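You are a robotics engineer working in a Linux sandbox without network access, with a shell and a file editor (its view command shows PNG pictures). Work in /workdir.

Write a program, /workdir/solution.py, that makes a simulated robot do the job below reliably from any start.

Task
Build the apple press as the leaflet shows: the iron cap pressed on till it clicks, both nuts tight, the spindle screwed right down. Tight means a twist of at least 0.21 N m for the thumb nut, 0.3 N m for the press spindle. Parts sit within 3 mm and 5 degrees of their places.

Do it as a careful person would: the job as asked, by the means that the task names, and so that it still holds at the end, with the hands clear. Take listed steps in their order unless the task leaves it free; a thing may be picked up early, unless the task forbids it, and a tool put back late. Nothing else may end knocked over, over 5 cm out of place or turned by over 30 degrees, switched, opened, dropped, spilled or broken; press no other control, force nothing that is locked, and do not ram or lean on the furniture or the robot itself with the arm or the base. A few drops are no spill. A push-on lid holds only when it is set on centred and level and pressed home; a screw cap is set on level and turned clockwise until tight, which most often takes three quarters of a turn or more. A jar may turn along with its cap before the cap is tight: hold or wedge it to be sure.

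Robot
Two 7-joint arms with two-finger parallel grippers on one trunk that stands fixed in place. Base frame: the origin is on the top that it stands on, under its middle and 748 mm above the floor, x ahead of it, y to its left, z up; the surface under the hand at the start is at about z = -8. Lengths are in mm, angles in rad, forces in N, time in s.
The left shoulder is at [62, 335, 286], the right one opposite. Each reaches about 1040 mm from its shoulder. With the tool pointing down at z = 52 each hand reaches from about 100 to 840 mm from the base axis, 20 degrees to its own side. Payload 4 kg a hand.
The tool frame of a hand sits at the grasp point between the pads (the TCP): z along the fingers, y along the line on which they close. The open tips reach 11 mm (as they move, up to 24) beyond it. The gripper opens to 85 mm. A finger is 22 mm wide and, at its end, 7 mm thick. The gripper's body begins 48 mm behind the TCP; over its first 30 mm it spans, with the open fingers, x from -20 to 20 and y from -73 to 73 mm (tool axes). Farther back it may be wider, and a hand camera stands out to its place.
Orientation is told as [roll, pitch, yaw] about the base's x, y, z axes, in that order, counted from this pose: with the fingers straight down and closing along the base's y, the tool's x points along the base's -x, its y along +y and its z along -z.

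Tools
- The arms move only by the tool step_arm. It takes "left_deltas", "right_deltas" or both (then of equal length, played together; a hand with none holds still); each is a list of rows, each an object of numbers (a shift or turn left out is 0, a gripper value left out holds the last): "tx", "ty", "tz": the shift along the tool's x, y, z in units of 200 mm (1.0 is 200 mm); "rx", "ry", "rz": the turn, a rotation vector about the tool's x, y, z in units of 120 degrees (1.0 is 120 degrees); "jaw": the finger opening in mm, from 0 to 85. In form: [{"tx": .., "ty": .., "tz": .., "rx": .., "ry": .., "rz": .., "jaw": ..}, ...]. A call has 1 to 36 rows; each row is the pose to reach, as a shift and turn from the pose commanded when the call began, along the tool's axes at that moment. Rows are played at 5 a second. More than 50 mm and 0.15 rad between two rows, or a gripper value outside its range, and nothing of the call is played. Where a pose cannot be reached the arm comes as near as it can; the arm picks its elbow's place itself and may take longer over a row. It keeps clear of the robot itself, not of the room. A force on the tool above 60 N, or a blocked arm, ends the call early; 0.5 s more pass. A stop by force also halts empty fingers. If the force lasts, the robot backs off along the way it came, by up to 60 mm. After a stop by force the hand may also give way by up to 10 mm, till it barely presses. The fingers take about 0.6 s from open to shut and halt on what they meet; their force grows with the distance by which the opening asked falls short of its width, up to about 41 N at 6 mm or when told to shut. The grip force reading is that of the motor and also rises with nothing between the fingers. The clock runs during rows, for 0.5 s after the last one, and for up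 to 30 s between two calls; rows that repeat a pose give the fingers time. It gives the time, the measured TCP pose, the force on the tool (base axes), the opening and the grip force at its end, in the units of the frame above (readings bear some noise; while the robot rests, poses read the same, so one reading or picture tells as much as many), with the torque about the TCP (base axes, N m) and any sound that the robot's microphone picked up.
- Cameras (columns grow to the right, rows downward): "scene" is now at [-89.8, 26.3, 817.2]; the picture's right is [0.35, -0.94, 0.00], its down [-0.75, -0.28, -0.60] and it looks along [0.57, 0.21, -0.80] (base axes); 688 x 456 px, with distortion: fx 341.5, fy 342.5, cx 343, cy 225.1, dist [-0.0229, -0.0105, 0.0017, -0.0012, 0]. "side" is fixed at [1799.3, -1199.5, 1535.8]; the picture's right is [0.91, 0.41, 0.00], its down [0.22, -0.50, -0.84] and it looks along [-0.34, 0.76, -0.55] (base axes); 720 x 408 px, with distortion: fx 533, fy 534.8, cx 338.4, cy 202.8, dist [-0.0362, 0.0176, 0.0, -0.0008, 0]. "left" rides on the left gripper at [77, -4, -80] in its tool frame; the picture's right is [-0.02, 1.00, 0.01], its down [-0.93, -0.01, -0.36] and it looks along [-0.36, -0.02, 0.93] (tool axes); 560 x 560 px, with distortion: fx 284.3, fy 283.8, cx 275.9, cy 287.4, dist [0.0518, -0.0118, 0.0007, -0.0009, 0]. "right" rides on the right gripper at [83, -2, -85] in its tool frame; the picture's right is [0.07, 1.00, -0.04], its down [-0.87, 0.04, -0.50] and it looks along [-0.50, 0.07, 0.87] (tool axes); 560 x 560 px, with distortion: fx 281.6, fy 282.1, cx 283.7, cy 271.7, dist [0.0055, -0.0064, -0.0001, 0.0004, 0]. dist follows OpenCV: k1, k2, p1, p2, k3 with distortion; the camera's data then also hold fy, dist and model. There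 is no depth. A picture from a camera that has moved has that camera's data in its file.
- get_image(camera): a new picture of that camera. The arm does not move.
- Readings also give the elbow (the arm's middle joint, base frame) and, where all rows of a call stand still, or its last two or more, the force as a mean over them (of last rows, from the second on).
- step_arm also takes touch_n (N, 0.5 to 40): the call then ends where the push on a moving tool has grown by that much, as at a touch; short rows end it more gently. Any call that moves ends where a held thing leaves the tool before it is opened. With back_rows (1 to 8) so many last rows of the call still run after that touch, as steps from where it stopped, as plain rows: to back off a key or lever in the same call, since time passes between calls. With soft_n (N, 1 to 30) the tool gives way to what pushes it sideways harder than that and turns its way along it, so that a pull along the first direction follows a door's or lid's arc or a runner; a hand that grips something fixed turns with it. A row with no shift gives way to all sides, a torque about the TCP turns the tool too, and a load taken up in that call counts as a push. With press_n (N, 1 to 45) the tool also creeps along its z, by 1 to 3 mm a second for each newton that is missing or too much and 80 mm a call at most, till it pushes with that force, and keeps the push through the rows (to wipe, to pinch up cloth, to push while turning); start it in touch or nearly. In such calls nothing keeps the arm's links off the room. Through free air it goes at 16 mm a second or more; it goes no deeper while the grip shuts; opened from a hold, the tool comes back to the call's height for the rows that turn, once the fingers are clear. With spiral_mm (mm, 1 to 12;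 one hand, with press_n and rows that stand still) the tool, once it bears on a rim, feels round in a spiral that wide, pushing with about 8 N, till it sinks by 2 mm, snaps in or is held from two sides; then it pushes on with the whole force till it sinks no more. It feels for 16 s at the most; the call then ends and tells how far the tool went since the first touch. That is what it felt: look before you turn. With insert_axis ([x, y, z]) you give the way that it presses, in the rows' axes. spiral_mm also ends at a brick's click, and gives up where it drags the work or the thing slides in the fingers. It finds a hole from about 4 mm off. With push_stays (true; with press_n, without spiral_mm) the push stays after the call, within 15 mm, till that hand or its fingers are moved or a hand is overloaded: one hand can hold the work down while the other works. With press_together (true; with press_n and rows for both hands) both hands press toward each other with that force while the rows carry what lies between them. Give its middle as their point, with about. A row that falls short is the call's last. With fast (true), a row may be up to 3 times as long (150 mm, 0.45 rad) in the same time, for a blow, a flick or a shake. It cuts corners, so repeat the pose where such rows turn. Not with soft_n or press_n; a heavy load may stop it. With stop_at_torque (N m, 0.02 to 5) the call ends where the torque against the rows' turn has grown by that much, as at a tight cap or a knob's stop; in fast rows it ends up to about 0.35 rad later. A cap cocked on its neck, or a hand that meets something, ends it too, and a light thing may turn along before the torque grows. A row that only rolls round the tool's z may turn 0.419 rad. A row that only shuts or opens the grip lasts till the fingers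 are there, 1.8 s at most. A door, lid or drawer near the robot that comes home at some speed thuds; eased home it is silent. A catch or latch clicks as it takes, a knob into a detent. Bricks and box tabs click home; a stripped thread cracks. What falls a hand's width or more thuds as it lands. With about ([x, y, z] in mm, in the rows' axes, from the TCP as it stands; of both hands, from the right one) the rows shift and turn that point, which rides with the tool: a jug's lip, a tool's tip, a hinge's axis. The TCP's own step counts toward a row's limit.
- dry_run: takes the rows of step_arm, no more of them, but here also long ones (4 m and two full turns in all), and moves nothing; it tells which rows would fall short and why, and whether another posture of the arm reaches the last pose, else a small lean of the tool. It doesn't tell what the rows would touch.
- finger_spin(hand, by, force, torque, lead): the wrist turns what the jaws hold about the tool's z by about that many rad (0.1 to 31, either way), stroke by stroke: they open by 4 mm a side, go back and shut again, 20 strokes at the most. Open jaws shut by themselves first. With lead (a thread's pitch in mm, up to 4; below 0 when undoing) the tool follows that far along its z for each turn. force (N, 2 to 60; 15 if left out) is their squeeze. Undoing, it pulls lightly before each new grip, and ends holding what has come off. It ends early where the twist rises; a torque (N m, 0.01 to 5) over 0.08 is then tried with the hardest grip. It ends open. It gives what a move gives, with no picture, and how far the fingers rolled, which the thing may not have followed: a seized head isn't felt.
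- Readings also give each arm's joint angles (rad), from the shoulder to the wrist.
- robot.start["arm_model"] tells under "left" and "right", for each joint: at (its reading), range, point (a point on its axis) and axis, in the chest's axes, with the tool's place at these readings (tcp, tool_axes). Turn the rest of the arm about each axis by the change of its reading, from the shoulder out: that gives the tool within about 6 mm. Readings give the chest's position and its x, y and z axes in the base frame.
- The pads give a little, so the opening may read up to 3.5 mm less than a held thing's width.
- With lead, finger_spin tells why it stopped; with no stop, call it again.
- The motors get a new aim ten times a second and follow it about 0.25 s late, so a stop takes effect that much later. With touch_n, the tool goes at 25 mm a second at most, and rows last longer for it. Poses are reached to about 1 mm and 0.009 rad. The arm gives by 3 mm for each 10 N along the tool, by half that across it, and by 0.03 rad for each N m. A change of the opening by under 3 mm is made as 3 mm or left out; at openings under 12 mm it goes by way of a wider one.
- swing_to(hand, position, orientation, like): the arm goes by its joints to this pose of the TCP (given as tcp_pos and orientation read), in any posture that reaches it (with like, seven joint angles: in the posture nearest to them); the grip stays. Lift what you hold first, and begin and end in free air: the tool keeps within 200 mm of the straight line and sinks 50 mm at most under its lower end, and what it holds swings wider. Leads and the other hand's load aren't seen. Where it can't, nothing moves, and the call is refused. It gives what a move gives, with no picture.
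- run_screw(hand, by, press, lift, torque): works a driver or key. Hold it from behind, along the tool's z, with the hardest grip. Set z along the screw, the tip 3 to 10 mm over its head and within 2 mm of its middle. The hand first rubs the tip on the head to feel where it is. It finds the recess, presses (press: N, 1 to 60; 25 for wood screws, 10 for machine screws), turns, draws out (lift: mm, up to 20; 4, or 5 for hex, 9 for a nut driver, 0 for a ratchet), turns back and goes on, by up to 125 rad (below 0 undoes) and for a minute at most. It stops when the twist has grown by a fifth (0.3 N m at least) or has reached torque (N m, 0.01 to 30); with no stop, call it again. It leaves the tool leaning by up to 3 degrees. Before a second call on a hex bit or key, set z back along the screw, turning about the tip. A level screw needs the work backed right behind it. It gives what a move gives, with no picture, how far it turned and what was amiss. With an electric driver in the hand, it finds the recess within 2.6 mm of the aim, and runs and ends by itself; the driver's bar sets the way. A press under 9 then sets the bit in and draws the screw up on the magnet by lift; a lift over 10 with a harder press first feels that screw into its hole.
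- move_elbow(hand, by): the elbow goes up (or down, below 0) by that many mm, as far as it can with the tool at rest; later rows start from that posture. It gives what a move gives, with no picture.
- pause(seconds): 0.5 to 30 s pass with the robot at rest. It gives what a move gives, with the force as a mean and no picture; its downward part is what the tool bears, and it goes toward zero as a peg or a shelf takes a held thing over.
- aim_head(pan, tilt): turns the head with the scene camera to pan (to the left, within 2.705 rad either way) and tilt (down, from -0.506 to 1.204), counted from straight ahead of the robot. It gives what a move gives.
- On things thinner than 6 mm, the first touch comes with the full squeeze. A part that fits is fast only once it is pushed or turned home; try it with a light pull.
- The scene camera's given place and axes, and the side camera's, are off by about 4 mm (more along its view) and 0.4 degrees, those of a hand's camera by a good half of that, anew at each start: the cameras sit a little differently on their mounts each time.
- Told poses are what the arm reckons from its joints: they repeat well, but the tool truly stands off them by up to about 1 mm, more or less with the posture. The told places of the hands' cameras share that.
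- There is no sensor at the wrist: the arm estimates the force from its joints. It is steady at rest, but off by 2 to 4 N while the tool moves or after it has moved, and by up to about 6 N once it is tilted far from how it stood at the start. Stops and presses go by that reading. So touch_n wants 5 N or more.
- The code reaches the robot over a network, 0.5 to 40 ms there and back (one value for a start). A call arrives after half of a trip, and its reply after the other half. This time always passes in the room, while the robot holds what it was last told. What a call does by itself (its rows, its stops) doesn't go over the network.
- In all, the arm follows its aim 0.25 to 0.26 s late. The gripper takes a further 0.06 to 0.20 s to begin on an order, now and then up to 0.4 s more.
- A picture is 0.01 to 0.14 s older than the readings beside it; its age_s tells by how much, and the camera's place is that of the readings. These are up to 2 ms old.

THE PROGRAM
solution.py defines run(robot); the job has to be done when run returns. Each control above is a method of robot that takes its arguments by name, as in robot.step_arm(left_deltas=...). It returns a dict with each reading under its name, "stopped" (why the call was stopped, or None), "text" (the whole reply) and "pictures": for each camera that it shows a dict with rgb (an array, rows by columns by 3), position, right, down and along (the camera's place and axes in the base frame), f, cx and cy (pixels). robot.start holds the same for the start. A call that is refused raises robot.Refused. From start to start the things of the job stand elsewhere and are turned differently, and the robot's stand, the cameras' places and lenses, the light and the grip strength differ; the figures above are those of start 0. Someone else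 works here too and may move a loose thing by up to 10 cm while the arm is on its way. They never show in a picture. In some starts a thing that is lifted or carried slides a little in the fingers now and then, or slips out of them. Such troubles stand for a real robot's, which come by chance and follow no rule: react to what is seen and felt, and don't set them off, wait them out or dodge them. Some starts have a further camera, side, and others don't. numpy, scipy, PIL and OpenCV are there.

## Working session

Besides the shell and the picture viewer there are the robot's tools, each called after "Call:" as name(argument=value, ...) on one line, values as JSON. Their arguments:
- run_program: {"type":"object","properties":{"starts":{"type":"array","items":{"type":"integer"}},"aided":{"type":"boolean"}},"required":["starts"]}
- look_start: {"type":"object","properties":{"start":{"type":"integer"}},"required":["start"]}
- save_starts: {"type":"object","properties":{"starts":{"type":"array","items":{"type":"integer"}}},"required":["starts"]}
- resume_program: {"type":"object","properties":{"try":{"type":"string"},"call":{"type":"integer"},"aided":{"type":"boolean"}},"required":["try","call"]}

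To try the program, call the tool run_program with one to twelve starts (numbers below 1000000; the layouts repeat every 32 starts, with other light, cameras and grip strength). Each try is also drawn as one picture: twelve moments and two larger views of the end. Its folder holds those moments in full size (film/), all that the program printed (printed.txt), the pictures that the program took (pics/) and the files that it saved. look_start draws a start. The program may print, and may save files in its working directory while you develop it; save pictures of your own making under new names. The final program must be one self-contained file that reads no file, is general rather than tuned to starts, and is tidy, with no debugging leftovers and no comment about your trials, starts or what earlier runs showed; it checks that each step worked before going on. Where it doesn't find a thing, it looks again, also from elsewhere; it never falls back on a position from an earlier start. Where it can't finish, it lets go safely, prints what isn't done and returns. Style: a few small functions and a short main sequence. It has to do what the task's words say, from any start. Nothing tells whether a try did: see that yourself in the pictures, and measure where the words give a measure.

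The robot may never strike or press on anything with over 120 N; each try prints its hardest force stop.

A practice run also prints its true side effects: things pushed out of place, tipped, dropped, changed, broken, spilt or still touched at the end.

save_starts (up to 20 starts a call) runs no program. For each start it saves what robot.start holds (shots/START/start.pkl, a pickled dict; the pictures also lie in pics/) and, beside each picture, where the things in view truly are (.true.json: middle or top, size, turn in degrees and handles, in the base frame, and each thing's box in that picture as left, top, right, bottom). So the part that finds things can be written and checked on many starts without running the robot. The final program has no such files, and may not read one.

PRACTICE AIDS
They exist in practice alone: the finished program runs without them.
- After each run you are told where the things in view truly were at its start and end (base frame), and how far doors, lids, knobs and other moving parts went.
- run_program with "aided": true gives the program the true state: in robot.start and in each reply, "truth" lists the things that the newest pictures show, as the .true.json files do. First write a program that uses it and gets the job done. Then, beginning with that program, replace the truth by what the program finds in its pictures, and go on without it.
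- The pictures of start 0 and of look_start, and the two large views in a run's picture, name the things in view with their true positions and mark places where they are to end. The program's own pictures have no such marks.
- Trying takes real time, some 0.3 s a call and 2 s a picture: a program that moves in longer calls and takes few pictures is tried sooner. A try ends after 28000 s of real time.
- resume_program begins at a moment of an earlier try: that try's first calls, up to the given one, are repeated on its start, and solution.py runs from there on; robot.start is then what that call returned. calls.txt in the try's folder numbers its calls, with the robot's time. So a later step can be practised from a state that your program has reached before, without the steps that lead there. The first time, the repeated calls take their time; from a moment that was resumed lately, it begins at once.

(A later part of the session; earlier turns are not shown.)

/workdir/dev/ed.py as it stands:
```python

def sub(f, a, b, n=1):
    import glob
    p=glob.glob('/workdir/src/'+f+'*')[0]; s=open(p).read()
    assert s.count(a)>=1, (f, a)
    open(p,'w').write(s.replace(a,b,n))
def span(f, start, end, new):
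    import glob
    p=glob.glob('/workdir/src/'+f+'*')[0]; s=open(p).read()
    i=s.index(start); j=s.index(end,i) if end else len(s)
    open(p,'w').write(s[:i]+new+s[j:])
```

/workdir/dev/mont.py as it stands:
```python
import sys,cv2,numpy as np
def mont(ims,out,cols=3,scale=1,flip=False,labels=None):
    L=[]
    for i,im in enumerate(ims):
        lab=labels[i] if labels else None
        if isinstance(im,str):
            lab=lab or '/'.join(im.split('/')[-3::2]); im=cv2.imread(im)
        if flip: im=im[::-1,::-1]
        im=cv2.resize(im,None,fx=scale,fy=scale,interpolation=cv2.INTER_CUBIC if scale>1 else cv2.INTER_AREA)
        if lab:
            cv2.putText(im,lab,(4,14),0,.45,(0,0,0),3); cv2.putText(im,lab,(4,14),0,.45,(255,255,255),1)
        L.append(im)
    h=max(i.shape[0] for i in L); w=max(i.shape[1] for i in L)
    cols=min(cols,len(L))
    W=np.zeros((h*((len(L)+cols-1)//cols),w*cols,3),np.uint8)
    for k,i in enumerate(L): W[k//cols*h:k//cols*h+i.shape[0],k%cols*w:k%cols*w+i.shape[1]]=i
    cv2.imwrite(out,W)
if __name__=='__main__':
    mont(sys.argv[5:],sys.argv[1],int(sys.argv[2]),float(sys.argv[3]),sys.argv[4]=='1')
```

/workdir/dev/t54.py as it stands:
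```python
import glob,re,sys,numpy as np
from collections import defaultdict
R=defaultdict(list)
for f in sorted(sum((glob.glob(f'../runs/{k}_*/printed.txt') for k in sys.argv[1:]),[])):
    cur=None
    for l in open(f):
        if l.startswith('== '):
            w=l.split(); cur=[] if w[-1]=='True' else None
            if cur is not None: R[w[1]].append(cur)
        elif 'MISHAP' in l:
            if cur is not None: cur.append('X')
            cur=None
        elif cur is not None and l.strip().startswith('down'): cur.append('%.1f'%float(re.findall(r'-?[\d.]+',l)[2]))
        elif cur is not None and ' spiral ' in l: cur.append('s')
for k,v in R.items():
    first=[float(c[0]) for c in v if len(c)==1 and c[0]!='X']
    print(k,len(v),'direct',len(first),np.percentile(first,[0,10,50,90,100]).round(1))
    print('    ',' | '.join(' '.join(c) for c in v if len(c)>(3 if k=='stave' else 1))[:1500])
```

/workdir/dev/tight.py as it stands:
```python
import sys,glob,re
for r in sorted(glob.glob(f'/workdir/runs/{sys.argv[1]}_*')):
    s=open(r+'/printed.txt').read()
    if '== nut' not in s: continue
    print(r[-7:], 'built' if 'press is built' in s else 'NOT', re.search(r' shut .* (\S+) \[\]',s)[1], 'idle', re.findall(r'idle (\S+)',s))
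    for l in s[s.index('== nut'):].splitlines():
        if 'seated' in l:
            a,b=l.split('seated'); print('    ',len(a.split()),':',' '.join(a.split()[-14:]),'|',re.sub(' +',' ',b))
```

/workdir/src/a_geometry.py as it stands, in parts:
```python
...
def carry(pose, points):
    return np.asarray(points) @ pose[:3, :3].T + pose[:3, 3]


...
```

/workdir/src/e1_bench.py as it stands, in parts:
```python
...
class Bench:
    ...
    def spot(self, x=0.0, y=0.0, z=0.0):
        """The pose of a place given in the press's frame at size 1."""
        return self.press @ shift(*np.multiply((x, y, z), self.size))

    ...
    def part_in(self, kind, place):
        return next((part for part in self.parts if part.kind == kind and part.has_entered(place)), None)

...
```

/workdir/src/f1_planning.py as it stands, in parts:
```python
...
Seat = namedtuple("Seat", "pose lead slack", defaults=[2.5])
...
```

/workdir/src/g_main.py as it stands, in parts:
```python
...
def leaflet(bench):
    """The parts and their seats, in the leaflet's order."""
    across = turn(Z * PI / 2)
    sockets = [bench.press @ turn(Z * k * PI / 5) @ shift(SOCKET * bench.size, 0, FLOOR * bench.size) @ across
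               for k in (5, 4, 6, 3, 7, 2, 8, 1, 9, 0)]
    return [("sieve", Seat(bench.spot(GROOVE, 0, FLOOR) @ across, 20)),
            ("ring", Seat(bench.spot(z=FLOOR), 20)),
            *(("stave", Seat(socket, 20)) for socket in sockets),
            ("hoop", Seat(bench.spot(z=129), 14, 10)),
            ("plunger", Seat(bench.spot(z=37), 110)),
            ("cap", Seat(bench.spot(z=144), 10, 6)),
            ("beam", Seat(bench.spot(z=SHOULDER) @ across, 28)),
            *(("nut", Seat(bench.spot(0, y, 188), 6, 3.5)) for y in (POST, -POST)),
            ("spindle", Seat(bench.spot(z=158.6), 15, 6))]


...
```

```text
                                                                                                                                                                                                                                                                                                                                                                                                                                                                                                                                                                                                                                                                                                                                                                                                                                                                                                                                                                                                                                                                                                                                                                                                                                                                                                                                                                                                                                                                                                                                                                                                                                                                                                                                                                                                                                    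                                                                                                                                                                                                                                                                                                                                                                                                                                                                                                                                                                                                                                                                                                  
SUMMARY [] [(616.4, 'heard: snap')] cpu 185 real 2891 MB 241

start 92: the program ran to its end; ended at 1476 s after 989 calls; force stops 0; side effects: none; picture: runs/032_start92/film.png
truly, at the start (base frame, mm): oak stave middle [555.0, -131.0, 64.0], turned -105.0 degrees; oak stave middle [576.0, -98.0, 64.0], turned -89.0 degrees; oak stave middle [577.0, -52.0, 64.0], turned -92.0 degrees; oak stave middle [578.0, -6.0, 64.0], turned -92.0 degrees; oak stave middle [580.0, 39.0, 64.0], turned -92.0 degrees; oak stave middle [470.0, -140.0, 64.0], turned -92.0 degrees; oak stave middle [471.0, -95.0, 64.0], turned -92.0 degrees; oak stave middle [445.0, -56.0, 64.0], turned -104.0 degrees; oak stave middle [455.0, -11.0, 64.0], turned -90.0 degrees; oak stave middle [475.0, 42.0, 64.0], turned -92.0 degrees; drain ring middle [628.0, 382.0, 11.0], turned 7.0 degrees; spout sieve middle [682.0, 320.0, 28.0], turned -92.0 degrees; basket hoop middle [475.0, 438.0, 15.0], turned 30.0 degrees; wooden plunger middle [376.0, 546.0, 61.0], turned 20.0 degrees; cross beam middle [669.0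, -67.0, 17.0], turned -103.0 degrees; iron cap middle [686.0, 516.0, 14.0], turned 145.0 degrees
truly, at the end (base frame, mm): oak stave middle [562.0, 177.0, 91.0], turned 52.0 degrees; oak stave middle [564.0, 241.0, 91.0], turned 124.0 degrees; oak stave middle [502.0, 160.0, 91.0], turned -20.0 degrees; oak stave middle [476.0, 181.0, 91.0], turned 124.0 degrees; oak stave middle [478.0, 244.0, 91.0], turned -129.0 degrees; oak stave middle [573.0, 208.0, 91.0], turned -92.0 degrees; oak stave middle [535.0, 159.0, 91.0], turned 16.0 degrees; oak stave middle [538.0, 261.0, 91.0], turned -20.0 degrees; oak stave middle [505.0, 262.0, 91.0], turned 16.0 degrees; oak stave middle [467.0, 212.0, 91.0], turned 88.0 degrees; drain ring middle [520.0, 209.0, 39.0], turned 60.0 degrees; spout sieve middle [607.0, 208.0, 56.0], turned 88.0 degrees; basket hoop middle [519.0, 210.0, 143.0], turned 16.0 degrees; wooden plunger middle [520.0, 210.0, 101.0], turned -101.0 degrees; cross beam middle [519.0, 211.0, 190.0], turned -92.0 degrees; iron cap middle [520.0, 210.0, 157.0], turned -161.0 degrees
                                                                                                                                                                                                                                                                                                                                                                                                                                                                                                                                                                                                                                                                                                                                                                                                                                                                                                                                                                                                                                                                                                                                                                                                                                                                                                                                 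                                                                                                                                                                                                                                                                                                                                                                                                                                                                                                                                                                                                                                                                                                                                                                                                                                                                                                                                                                                                                                                                                                                                            
SUMMARY [(13, 1, "the plunger is no longer where it was')", 504.0)] [(661.3, 'heard: snap')] cpu 263 real 2933 MB 305

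start 93: the program ran to its end; ended at 1049 s after 504 calls; force stops 0; side effects: none; picture: runs/032_start93/film.png
truly, at the start (base frame, mm): oak stave middle [770.0, -252.0, 66.0], turned -50.0 degrees; oak stave middle [745.0, -192.0, 66.0], turned -61.0 degrees; oak stave middle [711.0, -182.0, 66.0], turned -50.0 degrees; oak stave middle [671.0, -170.0, 66.0], turned -49.0 degrees; oak stave middle [639.0, -132.0, 66.0], turned -45.0 degrees; oak stave middle [667.0, -331.0, 66.0], turned -51.0 degrees; oak stave middle [660.0, -284.0, 66.0], turned 132.0 degrees; oak stave middle [630.0, -249.0, 66.0], turned -50.0 degrees; oak stave middle [583.0, -226.0, 66.0], turned -59.0 degrees; oak stave middle [554.0, -192.0, 66.0], turned -66.0 degrees; drain ring middle [473.0, 262.0, 13.0], turned 159.0 degrees; spout sieve middle [524.0, 161.0, 31.0], turned -66.0 degrees; basket hoop middle [329.0, 102.0, 17.0], turned -40.0 degrees; wooden plunger middle [176.0, 274.0, 62.0], turned -167.0 degrees; cross beam middle [799.0, -178.0, 20.0], turned 126.0 degrees; iron cap middle [422.0, 337.0, 16.0], turned -151.0 degrees
truly, at the end (base frame, mm): oak stave middle [534.0, 12.0, 94.0], turned -50.0 degrees; oak stave middle [539.0, -51.0, 94.0], turned -121.0 degrees; oak stave middle [472.0, 27.0, 94.0], turned 22.0 degrees; oak stave middle [446.0, 6.0, 94.0], turned 58.0 degrees; oak stave middle [439.0, -26.0, 94.0], turned 94.0 degrees; oak stave middle [546.0, -19.0, 94.0], turned -86.0 degrees; oak stave middle [505.0, 30.0, 94.0], turned -14.0 degrees; oak stave middle [512.0, -73.0, 94.0], turned 22.0 degrees; oak stave middle [479.0, -75.0, 94.0], turned -15.0 degrees; oak stave middle [451.0, -57.0, 94.0], turned 130.0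 degrees; drain ring middle [493.0, -23.0, 41.0], turned 159.0 degrees; spout sieve middle [560.0, 34.0, 59.0], turned -50.0 degrees; basket hoop middle [493.0, -23.0, 146.0], turned -79.0 degrees; wooden plunger middle [493.0, -23.0, 104.0], turned 121.0 degrees; cross beam middle [799.0, -178.0, 20.0], turned 126.0 degrees; iron cap middle [491.0, -62.0, 80.0], turned 176.0 degrees
                                                                                                                                                                                                                                                                                                                                                                                                                                                                                                                                                                                                                                                                                                                                                                                                                                                                                                                                                                                                                                                                                                                                                                                                                                                                                                                                                                                                                                                                                                                                                                                                                                                                                                                                                                                                                                                                                                                                                                                                                                                                                             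                                                                                                                                                                                      
SUMMARY [(14, 1, "the cap did not click')", 574.1), (14, 2, "the cap is not where it seemed to be')", 678.9), (14, 3, "the cap is not where it seemed to be')", 798.5), (14, 4, "the cap cannot be gripped where it lies'", 905.6), (14, 5, "the arm did not get there')", 1037.9)] [] cpu 569 real 2100 MB 340

start 94: the program ran to its end; ended at 1488 s after 890 calls; force stops 0; side effects: none; picture: runs/032_start94/film.png
truly, at the start (base frame, mm): oak stave middle [608.0, -257.0, 65.0], turned 89.0 degrees; oak stave middle [607.0, -211.0, 65.0], turned -88.0 degrees; oak stave middle [583.0, -167.0, 65.0], turned -81.0 degrees; oak stave middle [582.0, -110.0, 65.0], turned -87.0 degrees; oak stave middle [603.0, -75.0, 65.0], turned -88.0 degrees; oak stave middle [505.0, -260.0, 65.0], turned -91.0 degrees; oak stave middle [503.0, -215.0, 65.0], turned -88.0 degrees; oak stave middle [502.0, -169.0, 65.0], turned -86.0 degrees; oak stave middle [500.0, -124.0, 65.0], turned -88.0 degrees; oak stave middle [476.0, -86.0, 65.0], turned -101.0 degrees; drain ring middle [674.0, 293.0, 13.0], turned -109.0 degrees; spout sieve middle [676.0, 209.0, 30.0], turned -86.0 degrees; basket hoop middle [544.0, 295.0, 17.0], turned 125.0 degrees; wooden plunger middle [407.0, 368.0, 66.0], turned -11.0 degrees; cross beam middle [681.0, -187.0, 19.0], turned 114.0 degrees; iron cap middle [708.0, 398.0, 16.0], turned 58.0 degrees
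truly, at the end (base frame, mm): oak stave middle [587.0, 92.0, 93.0], turned -88.0 degrees; oak stave middle [576.0, 124.0, 93.0], turned -52.0 degrees; oak stave middle [549.0, 142.0, 93.0], turned -17.0 degrees; oak stave middle [491.0, 59.0, 93.0], turned -52.0 degrees; oak stave middle [481.0, 89.0, 93.0], turned 92.0 degrees; oak stave middle [577.0, 61.0, 93.0], turned -125.0 degrees; oak stave middle [552.0, 41.0, 93.0], turned 19.0 degrees; oak stave middle [518.0, 40.0, 93.0], turned -15.0 degrees; oak stave middle [516.0, 141.0, 93.0], turned 19.0 degrees; oak stave middle [489.0, 121.0, 93.0], turned -125.0 degrees; drain ring middle [534.0, 90.0, 41.0], turned -110.0 degrees; spout sieve middle [620.0, 93.0, 58.0], turned 92.0 degrees; basket hoop middle [533.0, 91.0, 144.0], turned 141.0 degrees; wooden plunger middle [535.0, 91.0, 103.0], turned 64.0 degrees; cross beam middle [534.0, 91.0, 191.0], turned 91.0 degrees; iron cap middle [535.0, 91.0, 158.0], turned -65.0 degrees
                                                                                                                                                                                                                                                                                                                                                                                                                                                                                                                                                                                                                                                                                                                                                                                                                                                                                                                                                                                                                                                                                                                                                                                                                                                                                                                                                                                                                                              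                                                                                                                                                                                                                                                                                                                                                                                                                                                                                                                                                                                                                                                                                                                                                                                                                                                                                                                                                                  
SUMMARY [(7, 1, "the stave slipped out of the fingers')", 390.7)] [(390.7, 'stopped in row 23 (right hand): the held thing lef'), (752.3, 'heard: snap')] cpu 242 real 2956 MB 311

start 95: the program ran to its end; ended at 1400 s after 855 calls; force stops 0; side effects: none; picture: runs/032_start95/film.png
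truly, at the start (base frame, mm): oak stave middle [581.0, -179.0, 57.0], turned -100.0 degrees; oak stave middle [568.0, -137.0, 57.0], turned -95.0 degrees; oak stave middle [552.0, -96.0, 57.0], turned -105.0 degrees; oak stave middle [575.0, -50.0, 57.0], turned -95.0 degrees; oak stave middle [579.0, -6.0, 57.0], turned -95.0 degrees; oak stave middle [446.0, -191.0, 57.0], turned -90.0 degrees; oak stave middle [468.0, -129.0, 57.0], turned -95.0 degrees; oak stave middle [472.0, -85.0, 57.0], turned -95.0 degrees; oak stave middle [475.0, -41.0, 57.0], turned -95.0 degrees; oak stave middle [479.0, 3.0, 57.0], turned -95.0 degrees; drain ring middle [673.0, 338.0, 6.0], turned -169.0 degrees; spout sieve middle [667.0, 263.0, 23.0], turned -102.0 degrees; basket hoop middle [519.0, 348.0, 10.0], turned 107.0 degrees; wooden plunger middle [436.0, 552.0, 58.0], turned -88.0 degrees; cross beam middle [656.0, -186.0, 13.0], turned -60.0 degrees; iron cap middle [716.0, 469.0, 9.0], turned 105.0 degrees
truly, at the end (base frame, mm): oak stave middle [570.0, 128.0, 84.0], turned 49.0 degrees; oak stave middle [576.0, 189.0, 84.0], turned 121.0 degrees; oak stave middle [551.0, 210.0, 84.0], turned -23.0 degrees; oak stave middle [519.0, 213.0, 84.0], turned -167.0 degrees; oak stave middle [492.0, 196.0, 84.0], turned -131.0 degrees; oak stave middle [582.0, 158.0, 84.0], turned -94.0 degrees; oak stave middle [542.0, 112.0, 84.0], turned -167.0 degrees; oak stave middle [511.0, 115.0, 84.0], turned -23.0 degrees; oak stave middle [487.0, 136.0, 84.0], turned -59.0 degrees; oak stave middle [480.0, 167.0, 84.0], turned 85.0 degrees; drain ring middle [531.0, 164.0, 33.0], turned 136.0 degrees; spout sieve middle [615.0, 155.0, 50.0], turned 85.0 degrees; basket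 hoop middle [531.0, 163.0, 134.0], turned 156.0 degrees; wooden plunger middle [532.0, 162.0, 94.0], turned -143.0 degrees; cross beam middle [532.0, 163.0, 179.0], turned 85.0 degrees; iron cap middle [532.0, 162.0, 147.0], turned -147.0 degrees
                                                                                                                                                                                                                                                                                                                                                                                                                                                                                                                                                                                                                                                                                                                                                                                                                                                                                                                                                                                                                                                                                                                                                                                                                                                                                                                                                                                                                                                                                                                                                                                                                                                                                                                                                                                                                                                                                                                                                                                                                                                                                                                                                                                                                                        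                                                                                                                                                                                                                                                                                              
SUMMARY [] [(597.2, 'heard: snap')] cpu 181 real 2745 MB 240
```

```bash
cd /workdir; for r in runs/032_*; do echo -n "${r: -2}:$(grep -h "press is built\|Not done" $r/printed.txt | cut -c1-12) "; done; echo; grep "found cap" runs/032_start93/printed.txt | head -1; awk '/== plunger/{f=1} f' runs/032_start93/printed.txt | sed 's/  */ /g' | cut -c1-200 | head -50; cat dev/at.py
```

```text
84:The press is 85:The press is 86:The press is 87:The press is 88:The press is 89:The press is 90:The press is 91:The press is 92:The press is 93:Not done: ca 94:The press is 95:The press is 
       found cap 0.74 0.67 [422. 336.  16.] [0. 0. 1.] next 0.12
== plunger right 9 15 0.0 True
 pregrasp [-0.09 0.28 -0.08 -0.31 0.16 -0.65] (0.71, 192)
 501.7 at [-0.39 -0.21 0.42 -0.08 -0.09 -0.3 ] f [0.3 0.8 1. ] t [ 0. -0.09 -0.14] o 44.8 0.0 []
 503.3 shut 27.9 [-0.49 -0.11 0.42 -0.08 -0.09 -0.3 ] f [0.1 1. 0.6] t [-0.01 -0.07 -0.16] o 27.6 43.4 []
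 hold [ 0.34 -0.11 0.73 0.03 0.17 -0.02] 0.69
 host [-0.27 0.24 -0.29 0. 0. -0.06] (0.69, 397)
 down [-1.1 1.33 -0.14 0.09 0.3 -0.16] [-2.1 0. 4.8]
 seated [ 0.58 0.88 -0.39 0.21 -0.11 -0. ] 0.72
== cap left 0 0 0.0 True
 pregrasp [ 0.48 0.18 -0.09 0.02 0.01 -0. ] (0.75, 74)
 542.1 at [-0.01 -0.08 -0.49 -0.32 -0.06 -0.03] f [-0.2 1.1 0.5] t [-0.26 0. 0.11] o 52.4 0.0 []
 543.2 shut 35.7 [ 0.29 -0.18 -0.19 -0.34 -0.17 -0.03] f [0. 1. 0.7] t [-0.26 0.02 0.11] o 36.0 43.6 []
 hold [-1.03 0.21 0.69 -0.01 -0.5 -0. ] 0.66
 host [-0.09 -0.31 0.09 0. 0. 0.22] (0.62, 751)
 down [ 0.6 -0.86 4.88 0.05 -0.09 -0.11] [-0.9 0.9 -0.9]
 571.6 click 164.2 f [-5.9 6.2 49. ] t [ 0.56 -0.06 0.1 ] o 0.0 35.4 []
!! MISHAP 14 1 Failed('the cap did not click') 574.1 []
Looking again, as the cap did not click.
 in seat? [ 1.4 0.17 -0.29 0.19 0.59 -0.06] 0.25
 gone cap 0.0 [488.61 -23.01 16.29]
 gone nut 0.44 [634.51 67.42 14.96]
 found nut 0.44 0.8 [635. 67. 15.] [0. 0. 1.] next 0
 found cap 0.24 0.5 [561. -41. 14.] [-0.16 0.31 0.94] next 0.11
 [survey2]
 studied [565. -40. 19.] [-0.06 0.11 0.99] 0.12
!! MISHAP 14 2 Failed('the cap is not where it seemed to be') 678.9 []
Looking again, as the cap is not where it seemed to be.
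 in seat? [ 0.26 -0.52 -0.81 -0.34 -0.2 -0.04] 0.2
 gone cap 0.16 [560.47 -40.43 16.36]
 found cap 0.26 0.57 [116. 301. 16.] [-0.07 0.99 0.12] next 0.2
 [survey3]
 studied [113. 306. 15.] [ 0.07 1. -0. ] 0.05
!! MISHAP 14 3 Failed('the cap is not where it seemed to be') 798.5 []
Looking again, as the cap is not where it seemed to be.
 in seat? [ 1.21 0.13 -1.24 0.36 -0.15 -0.03] 0.22
 gone cap 0.14 [112.46 298.37 14.82]
 found cap 0.26 0.49 [559. -41. 12.] [-0.21 0.37 0.9 ] next 0.17
 [survey4]
 studied [560. -42. 13.] [-0.51 0.58 0.64] 0.29
!! MISHAP 14 4 Failed('the cap cannot be gripped where it lies') 905.6 []
Looking again, as the cap cannot be gripped where it lies.
 in seat? [ 1.42 0.23 -2.23 0.14 -0.07 -0.04] 0.23
 gone cap 0.0 [557.63 -42.24 25.75]
 found cap 0.43 0.4 [116. 293. 13.] [-0.08 0.88 0.47] next 0.18
 [survey5]
1031.2 travel off [ 51.82 -9.01 92.25 2.27 16.25 -43.55] f [-1.7 2.5 2.9] t [-0.44 -0.44 -0.44] o 85.2 0.1 ['right hand out of reach, approached as far as the arm can: row 6 (row 6: the arm would meet
1032.2 travel off [ 48.42 -8.01 99.95 2.27 15.91 -42.15] f [-1.7 3.4 3. ] t [-0.52 -0.39 -0.2 ] o 85.2 0.1 ['right hand out of reach, approached as far as the arm can: row 2 (row 2: the arm would meet
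1037.9 travel off [ 0.52 -11.41 11.15 -0.93 1.72 -2.69] f [0.2 1.2 2.4] t [-0.22 -0.2 0. ] o 85.2 0.1 ['right hand out of reach, approached as far as the arm can: row 2 (row 2: the arm would meet the 
!! MISHAP 14 5 Failed('the arm did not get there') 1037.9 ['right hand out of reach, approached as far as the arm can: row 2 (row 2: the arm would meet the other arm; short by 8.0 mm and 0.035 rad)']
Not done: cap, beam, nut, spindle (the arm did not get there).
# at.py RUN t0 t1 [x0,y0,x1,y1] [scale] [cols]: the pictures taken between two times -> view/a.png
import sys,glob,cv2
sys.path.insert(0,'/workdir/dev')
from mont import mont
def pics(run,t0,t1):
    T=[float(l.split()[1]) for l in open(f'/workdir/runs/{run}/calls.txt') if 'get_image' in l]
    F=sorted((f for f in glob.glob(f'/workdir/runs/{run}/pics/*.png') if '/000_' not in f),key=lambda f:int(f.split('/')[-1].split('_')[0]))
    return [(t,f) for t,f in zip(T,F) if t0<=t<=t1]
if __name__=='__main__':
    a=sys.argv[1:]+[None]*3; P=pics(a[0],float(a[1]),float(a[2])); x0,y0,x1,y1=map(int,(a[3] or '0,0,560,560').split(','))
    mont([cv2.imread(f)[y0:y1,x0:x1] for t,f in P],'/workdir/view/a.png',int(a[5] or 4),float(a[4] or .7),labels=[f"{t} {f.split('/')[-1]}" for t,f in P])
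```

```bash
cd /workdir/dev; awk '$2>540 && $2<576' ../runs/032_start93/calls.txt | cut -c1-170; grep -h " click 1" ../runs/03[02]_*/printed.txt | awk '{print $3}' | tr '\n' ' '; python3 t54.py 032 | grep -A1 "^cap\|^hoop"; ls ../runs/032_start93/film; python3 at.py 032_start93 515 590 130,180,430,560 1.3 5
```

```text
274 540.7 s step_arm
275 542.1 s step_arm
276 543.2 s step_arm
277 545.1 s step_arm
278 549.9 s step_arm
279 549.9 s get_image
280 551.2 s step_arm
281 551.9 s step_arm
282 552.6 s step_arm
283 554.3 s step_arm
284 555.2 s step_arm
285 556.5 s step_arm
286 561.4 s step_arm
287 563.5 s step_arm
288 565.3 s step_arm
289 566.6 s step_arm
290 567.9 s step_arm
291 569.2 s step_arm
292 570.5 s step_arm
293 571.6 s step_arm
294 573.2 s step_arm
295 574.1 s step_arm
296 574.8 s step_arm
159.0 158.8 158.8 158.7 159.1 159.1 158.8 158.7 158.5 158.9 158.4 158.8 158.8 158.7 159.7 158.8 158.9 159.4 159.3 158.8 159.2 164.2 159.0 158.7 hoop 12 direct 12 [0.5 1.1 4.  7.9 8.9]
     
--
cap 12 direct 11 [-0.4  0.   0.7  1.4  2.2]
     4.9 X
00_0s.png
01_43s.png
02_85s.png
03_111s.png
04_181s.png
05_227s.png
06_317s.png
07_397s.png
08_500s.png
09_657s.png
10_936s.png
11_1049s.png
```

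View /workdir/view/a.png

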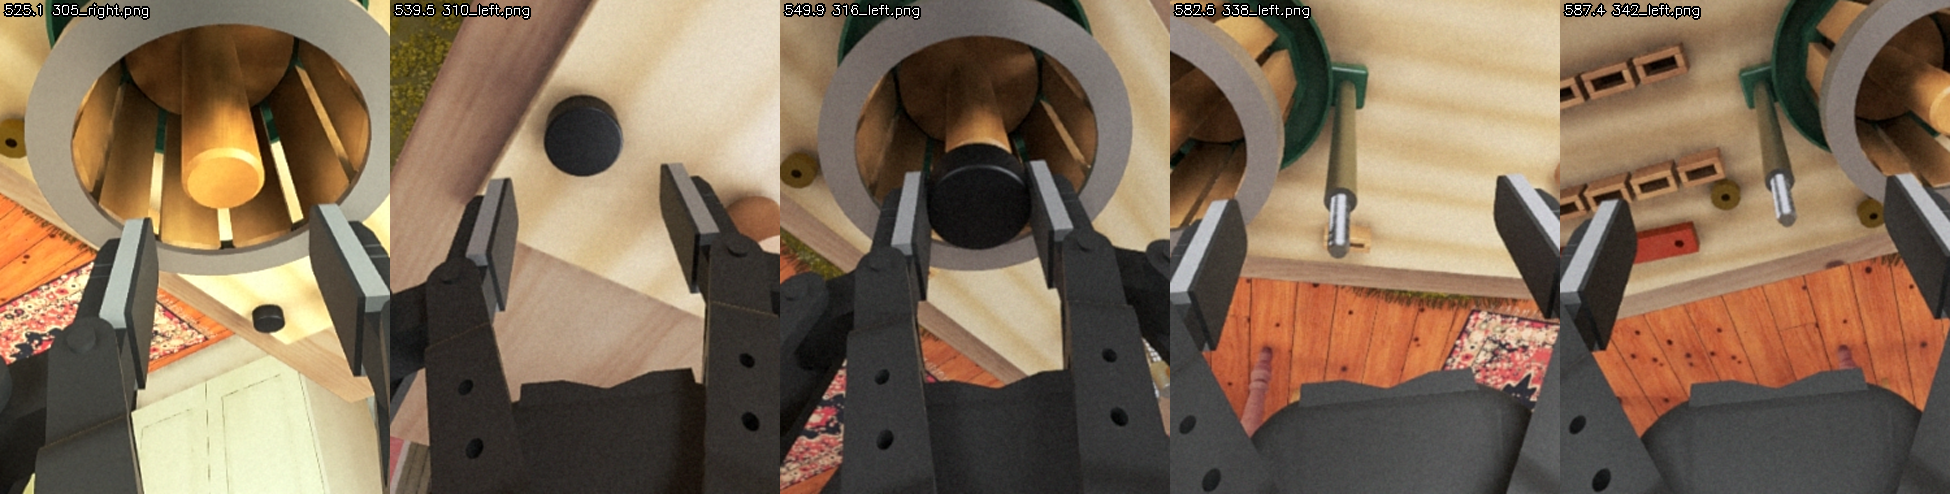

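```bash
cd /workdir/dev; python3 - <<'EOF'
from ed import *
sub('g_','''               for k in (5, 4, 6, 3, 7, 2, 8, 1, 9, 0)]
''','''               for k in (5, 4, 6, 3, 7, 2, 8, 1, 9, 0)]
    peg = bench.spot(z=144)
    if plunger := bench.part_in("plunger", bench.spot(z=37)):
        peg[:2, 3] = carry(plunger.pose, 110 * Z)[:2]
''')
sub('g_','Seat(bench.spot(z=144), 10, 6)','Seat(peg, 10, 3)')
EOF
python3 t54.py 032 | cut -c1-300; python3 tight.py 032 | cut -c1-150; awk '/== nut/{f=1} f' ../runs/032_start89/printed.txt | grep -B8 -A14 MISHAP | sed 's/  */ /g' | cut -c1-200
```

```text
sieve 12 direct 11 [-0.5  0.   0.3  0.8  0.9]
     20.1 s 1.5
ring 12 direct 12 [-1.3 -1.2 -0.9 -0.6 -0.4]
     
stave 121 direct 98 [0.  0.3 0.8 1.3 1.8]
     22.8 s 2.7 15.9 s -2.5
hoop 12 direct 12 [0.5 1.1 4.  7.9 8.9]
     
plunger 13 direct 12 [-0.7 -0.7 -0.4  0.4  0.9]
     
cap 12 direct 11 [-0.4  0.   0.7  1.4  2.2]
     4.9 X
beam 12 direct 11 [-0.2  0.   0.3  0.8  0.9]
     
nut 22 direct 21 [-2.2 -1.3 -0.8  0.6  1.4]
     6.0 s -1.6
spindle 12 direct 9 [-4.4 -3.9 -1.5  1.   1.2]
     13.6 s -2.6 | 14.7 s -2.1
start84 built 33.9 idle ['-0.14', '-0.1', '-0.09']
     15 : -5 -0 10 11 5 12 -2 13 23 34^ 40^ 35^ 36^ 44^ |  [ 0.59 0.14 0.37 -0.37 0.03 -109.78] 0.67
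     18 : 20 34^ 30^ 29^ 33^ 32^ 33^ 34^ 27^ 28^ 26^ 17^ 18^ 26^ |  [ 0.62 -0.04 -0.25 -0.45 0.38 -119.87] 0.62
     19 : 8 9 20 15 19 15 18 34 38 46 48 52 54 55 |  [-0.35 0.6 0.96 0.7 -0.29 90.9 ] 0.64
start85 built 33.6 idle ['-0.04', '-0.03', '-0.02']
     42 : -3 6 -5 2 4 20 27 25 34 28 39 44 32 49 |  [ -0.33 -0.01 0.02 -0.04 -0.47 -103.24] 0.63
     43 : 6 7 5 5 -7 8 25 28 24 33 38 34 51 46 |  [ -0.09 0.15 0.05 0. -0.27 -135.27] 0.67
     23 : 26 37 39 35 35 39^ 34^ 39^ 34^ 30^ 38^ 45^ 45^ 50^ |  [ -0.61 0.59 0.96 -0.09 0.64 -92.78] 0.67
start86 built 20.4 idle ['-0.04', '-0.01', '0.02']
     30 : 16^ 9^ 7^ 23^ 0^ 10^ 19 23 30 19^ 26^ 24^ 21^ 36^ |  [ 0.08 -0.14 -0.11 -0.13 -0.42 100.79] 0.68
     20 : 35^ 30^ 23^ 23^ 30^ 30^ 28^ 29^ 23^ 18^ 21^ 20^ 14^ 15^ |  [ 0.03 0.2 0.37 0.03 0.19 157.73] 0.67
     22 : 9 6 20 23 7 12 22 36^ 38^ 43^ 46^ 51^ 55^ 58^ |  [ -0.27 0.09 1.4 0.07 1.16 -68.75] 0.62
start87 built 31.1 idle ['-0.06', '-0.01', '-0.01']
     31 : -8 -11 1 7 21 -8 15 12 8^ 34^ 35^ 43^ 47^ 54^ |  [ 0.55 -0.04 -0.29 0.25 0.1 61.24] 0.69
     36 : 4 13 2 7 18 21 23 25 40 20^ 33^ 39^ 45^ 48^ |  [ 0.64 0.28 0.06 0.1 -0.36 120.22] 0.65
     35 : 18 37 37 30 27 37 41 32 46 59 43 45 43 45 |  [ 0.61 -0.23 0.81 0.43 0.7 -151.16] 0.65
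start88 built 32.4 idle ['0.12', '0.14', '0.04']
     68 : -2 -8 -2 -11 -7 4 -3 11 36 30 35 24 49^ 52^ |  [ 0.15 0.03 -0.03 0.28 0.11 36.71] 0.62
     12 : 28 20 16 18 12 2 15 11 26 44 44^ 60^ |  [ -0.49 -0.03 -0.23 0.03 -0.2 -13.04] 0.67
     13 : 27 33 32 27 15 18 28 25 49^ 50^ 51^ 55^ 65^ |  [ 0.14 -0.47 0.57 -1.16 -0.44 -173.91] 0.63
start89 built 16.9 idle ['0.14', '0.09', '0.06']
     59 : 19^ 16^ 13^ 10^ 7^ 3^ 2^ 4 13 23 16 28^ 25^ 26^ |  [ 0.09 0.03 0.32 0.02 -0.04 22.52] 0.68
     40 : 13^ 17^ 12^ 11^ 11^ 7^ 1 13 21 28 26 22^ 24^ 23^ |  [-0.23 -0.48 0.08 -0.12 -0.35 72.11] 0.67
     19 : 21 16 13^ 17^ 28^ 32^ 34^ 36^ 41^ 44^ 49^ 50^ 53^ 58^ |  [ -0.38 -0.13 0.81 -0.02 0.42 -44.59] 0.63
start90 built 21.0 idle ['-0.04', '-0.08', '-0.1']
     120 : 2^ 2^ -1^ 8 2 22 21^ 18^ 18^ 22^ 18^ 16^ 32^ 30^ |  [ 0.42 -0.28 0.09 0.22 -0.11 -153.71] 0.72
     39 : 18^ 22^ 8^ 5^ 1^ 2^ 15^ 6 16 38^ 38^ 40^ 30^ 23^ |  [ 0.29 -0.21 0. -0.18 0.3 -68.26] 0.67
     15 : 6 22 25 25 20 33 36 30 49 37^ 44^ 41^ 58^ 55^ |  [ -0.14 -0.07 0.65 -0.55 1.74 -178.17] 0.65
start91 built 23.0 idle ['-0.1', '-0.02', '-0.04']
     43 : 11 16 19 11 11 11 17 12 25 15 29 38 51 43 |  [ 0.2 -0.38 -0.6 -0.02 0.03 69.72] 0.64
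     41 : 6 -9 15 4 28 29 31 20 36 32 27^ 41^ 34^ 34^ |  [ 0.02 -0.13 -0.47 0.1 -0.13 160.25] 0.61
     29 : 10 -3 16 17 17 22 17 8 30 24 47 59 56^ 53^ |  [ 0.24 0.84 1.16 -0.41 -0.36 33.05] 0.6
start92 built 23.2 idle ['0.04', '0.02', '0.05']
     45 : -6 3 6 -9 -9 24 35 25 33 29 24 44^ 41^ 39^ |  [ 0.33 -0.08 -0.23 -0.06 -0.1 86.75] 0.65
     18 : 13^ 16^ 19^ 1 7 2 14 29 41 43^ 33^ 28^ 36^ 35^ |  [ -0.26 0.11 -0.26 0.12 0.05 -99.88] 0.59
     20 : 40^ 29^ 22^ 20^ 20^ 20^ 33^ 33^ 32^ 34^ 45^ 50^ 57^ 73^ |  [-0.19 0.17 0.6 -0.51 -0.35 -6.1 ] 0.63
start94 built 33.6 idle ['-0.04', '-0.05', '-0.03']
     34 : -2 2 -4 -10 21 35^ 28^ 33^ 32^ 20^ 40^ 34^ 37^ 44^ |  [ 0.01 0.06 -0.67 -0.15 -0.17 -107.35] 0.66
     30 : 9 8 10 15 5 6 5 4 43^ 36^ 34^ 38^ 37^ 54^ |  [-0.26 0.08 -0.59 0.15 -0.02 69.53] 0.65
     28 : 28 23^ 25^ 19^ 27^ 32^ 34^ 39^ 41^ 43^ 39^ 47^ 53^ 53^ |  [ -0.64 0.51 0.99 -0.14 0.77 -83.44] 0.66
start95 built 27.0 idle ['0.02', '0.04', '0.09']
     42 : -18 -35 -17 -18 -11 -4 -5 14 30 25 26 41 45 47 |  [ 0.23 -0.38 0.02 -0.35 0.07 -110.06] 0.65
     67 : -2 -7 -12 -10 -11 -6 10 11 14 6^ 33^ 45^ 47^ 43^ |  [ 0.01 -0.87 0.34 -0.14 0.68 -166.37] 0.65
     16 : 30 23 26 25 27 32 37 40 47 43 45 42 49^ 51^ |  [ -0.23 -0.06 0.81 0.82 0.69 171.95] 0.63
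1335.5 hold 0 [ 0.06 -0.37 -0.57 -0.2 0.16 -0.07] f [-1.2 2.4 -0.5] t [-0.24 -0.32 0.2 ] o 27.5 20.7 []
35 35^ 29^ 27^ 22^ 24^ 19^ 23^ 22^ 22^ 18^ 13^ 10^ 3^ 2 11 19 14 12 15^ 13^ 15^ 18^ 16^ 21^ 14^ 13^ 17^ 12^ 11^ 11^ 7^ 1 13 21 28 26 22^ 24^ 23^ seated [-0.23 -0.48 0.08 -0.12 -0.35 72.11] 0.67
 studied [601. 554. 20.] [-0.06 0.99 0.09] 0.54
== spindle left 3 85 3.7 True
 pregrasp [ 0.03 -0.13 0.19 -0.07 -0.23 -2.41] (0.5, 132)
1397.8 at [ 0.17 -0.37 0.51 -0.02 -0.25 -0.12] f [-0.8 2. 1.4] t [-0.33 -0.02 0.15] o 28.4 0.2 []
1398.9 shut 10.9 [-0.23 0.83 1.11 0.13 -0.19 -0.01] f [-0.7 3.3 2.8] t [-0.35 0.06 0.17] o 12.4 20.3 []
 hold [-0.38 0.17 -0.48 -0.74 0.37 -0.12] 0.25
!! MISHAP 18 1 Failed('the spindle does not show in the fingers') 1414.9 []
 hold [-0.07 0.12 -0.14 -0.36 0.21 0.76] 0.11
Looking again, as the spindle does not show in the fingers.
 in seat? [-0.6 -0.13 22.25 -1.88 -0.85 80.81] 0.19
 [survey2]
 studied [606. 563. 20.] [-0.06 0.99 0.09] 0.52
== spindle left 3 85 2.0 True
 pregrasp [ 0.36 1.11 -0.3 1.02 -0.14 -0.5 ] (0.4, 124)
1572.6 at [-0.47 -0.75 0.45 0.06 0.23 0.07] f [-0.3 2. 0.8] t [-0.19 -0.13 0.11] o 27.5 0.0 []
1573.5 shut 10.9 [-0.37 -0.75 0.55 0.06 0.23 0.07] f [-0.2 2. 0.7] t [-0.17 -0.14 0.11] o 10.8 21.2 []
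 hold [-0.26 0.06 0.19 -0.08 -0.71 0.35] 0.48
 host [ 0.47 0.06 -0.4 0. 0. -0.2 ] (0.55, 147)
 down [ 0.4 -0.42 0.9 -0.12 -0.07 0.06] [-0.5 0.9 2.1]
 host [ 0.44 -0.61 -0.14 0. 0. 0.07] (0.64, 893)
 idle 0.06 left
```

```bash
cd /workdir; ls; ls src dev runs; cat build.sh; cat dev/final.py; wc -l src/*
```

```text
__pycache__
build.sh
dev
pics
runs
shots
solution.py
src
src_025
src_old1
src_old2
src_old3
start0
view
dev:
S.py
at.py
crop.py
drops.py
e1.py
ed.py
final.py
geo.py
hooks.py
leaf.py
lg.sh
lib0.py
meas1.py
meas2.py
meas3.py
meas4.py
meas5.py
mkstate.py
mont.py
press.pkl
restore.py
smoke.py
solution_025.py
state.py
stats.py
t1.py
t10.py
t11.py
t12.py
t13.py
t14.py
t15.py
t16.py
t17.py
t18.py
t19.py
t2.py
t20.py
t21.py
t22.py
t23.py
t24.py
t25.py
t26.py
t27.py
t28.py
t29.py
t3.py
t30.py
t31.py
t32.py
t33.py
t34.py
t35.py
t36.py
t37.py
t38.py
t39.py
t4.py
t40.py
t41.py
t42.py
t43.py
t44.py
t45.py
t46.py
t47.py
t48.py
t49.py
t5.py
t50.py
t51.py
t52.py
t53.py
t54.py
t6.py
t7.py
t8.py
t9.py
tight.py
tints.pkl
truth.py
v0.pkl
x1.py
x2.py
x3.py
x4.py
x5.py
x6.py
x7.py
x8.py
x9.py

runs:
003_start0
004_start0
005_start0
006_start0
007_start0
008_start0
009_start0
010_start0
010_start13
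010_start2
011_start1
011_start14
011_start16
011_start21
011_start23
011_start28
011_start29
011_start5
011_start6
011_start7
012_start0
013_start0
014_start0
015_start0
016_start0
017_start0
018_start0
019_start32
019_start33
019_start34
019_start35
019_start36
019_start39
020_start1
020_start13
020_start14
020_start2
020_start3
020_start6
021_start40
021_start42
021_start43
021_start44
021_start45
021_start65
021_start66
023_start45
024_start45
025_start46
025_start47
025_start48
025_start49
025_start50
025_start51
025_start52
025_start53
025_start54
025_start55
025_start56
025_start57
026_start100
026_start101
026_start102
026_start103
026_start104
026_start106
026_start107
026_start108
026_start109
026_start110
026_start111
027_start101
027_start103
027_start104
027_start107
027_start108
027_start109
027_start110
027_start111
027_start112
027_start113
027_start114
028_start58
028_start59
028_start60
028_start61
028_start62
028_start63
028_start64
028_start67
028_start68
028_start69
028_start70
028_start71
029_start101
029_start108
029_start109
029_start115
029_start116
029_start117
029_start118
029_start119
029_start120
029_start121
029_start122
029_start69
030_start72
030_start73
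030_start74
030_start75
030_start76
030_start77
030_start78
030_start79
030_start80
030_start81
030_start82
030_start83
031_start35
031_start50
031_start63
031_start72
031_start73
031_start74
031_start75
031_start77
031_start78
032_start84
032_start85
032_start86
032_start87
032_start88
032_start89
032_start90
032_start91
032_start92
032_start93
032_start94
032_start95

src:
a_geometry.py
b_models.py
c_vision.py
d_arm.py
e1_bench.py
e1b_fallen.py
e2_search.py
e3_survey.py
f1_planning.py
f2_handling.py
g_main.py
#!/bin/bash
cd /workdir; cat src/*.py "$@" > solution.py; python3 -m py_compile solution.py
# writes solution.py without the logging lines, and lints it
import glob,re,ast,builtins
src=''.join(open(f).read() for f in sorted(glob.glob('/workdir/src/*.py')))
drop=re.compile(r'\s*(log\(|say\(|dump\(|sag2 =|print\("==|print\("!!|print\(f"\{100|if .*: log\()')
out=''.join(l for l in src.splitlines(True) if not drop.match(l))
out=re.sub(r'\n+(# -{20,})',r'\n\n\n\1',out).rstrip()+'\n'
open('/workdir/solution.py','w').write(out)
tree=ast.parse(out)
for k,l in enumerate(out.splitlines(),1):
    if len(l)>120 or l!=l.rstrip(): print('line',k,len(l),l[:60])
loads={n.id for n in ast.walk(tree) if isinstance(n,ast.Name) and isinstance(n.ctx,ast.Load)}
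attrs={n.attr for n in ast.walk(tree) if isinstance(n,ast.Attribute) and isinstance(n.ctx,ast.Load)}
stores=set()
for n in ast.walk(tree):
    if isinstance(n,ast.Name) and not isinstance(n.ctx,ast.Load): stores.add(n.id)
    if isinstance(n,(ast.FunctionDef,ast.ClassDef)): stores.add(n.name)
    if isinstance(n,ast.alias): stores.add(n.asname or n.name)
    if isinstance(n,ast.arg): stores.add(n.arg)
    if isinstance(n,ast.ExceptHandler) and n.name: stores.add(n.name)
print('undefined',loads-stores-set(dir(builtins))); print('unused',stores-loads-attrs-{'_','run','__init__'})
print('unused attrs',{n.attr for n in ast.walk(tree) if isinstance(n,ast.Attribute)}-attrs)
for f in ast.walk(tree):
    if isinstance(f,ast.FunctionDef):
        L={n.id for n in ast.walk(f) if isinstance(n,ast.Name) and isinstance(n.ctx,ast.Load)}
        S={n.id for n in ast.walk(f) if isinstance(n,ast.Name)}|{n.arg for n in ast.walk(f) if isinstance(n,ast.arg)}|{n.name for n in ast.walk(f) if isinstance(n,ast.ExceptHandler) and n.name}
        if S-L-{'_','self'}: print(f.name,'unused',S-L-{'_','self'})
print(len(out.splitlines()),'lines')
  186 src/a_geometry.py
  165 src/b_models.py
  207 src/c_vision.py
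  224 src/d_arm.py
  177 src/e1_bench.py
   97 src/e1b_fallen.py
  135 src/e2_search.py
  116 src/e3_survey.py
  129 src/f1_planning.py
  237 src/f2_handling.py
  114 src/g_main.py
 1787 total
```

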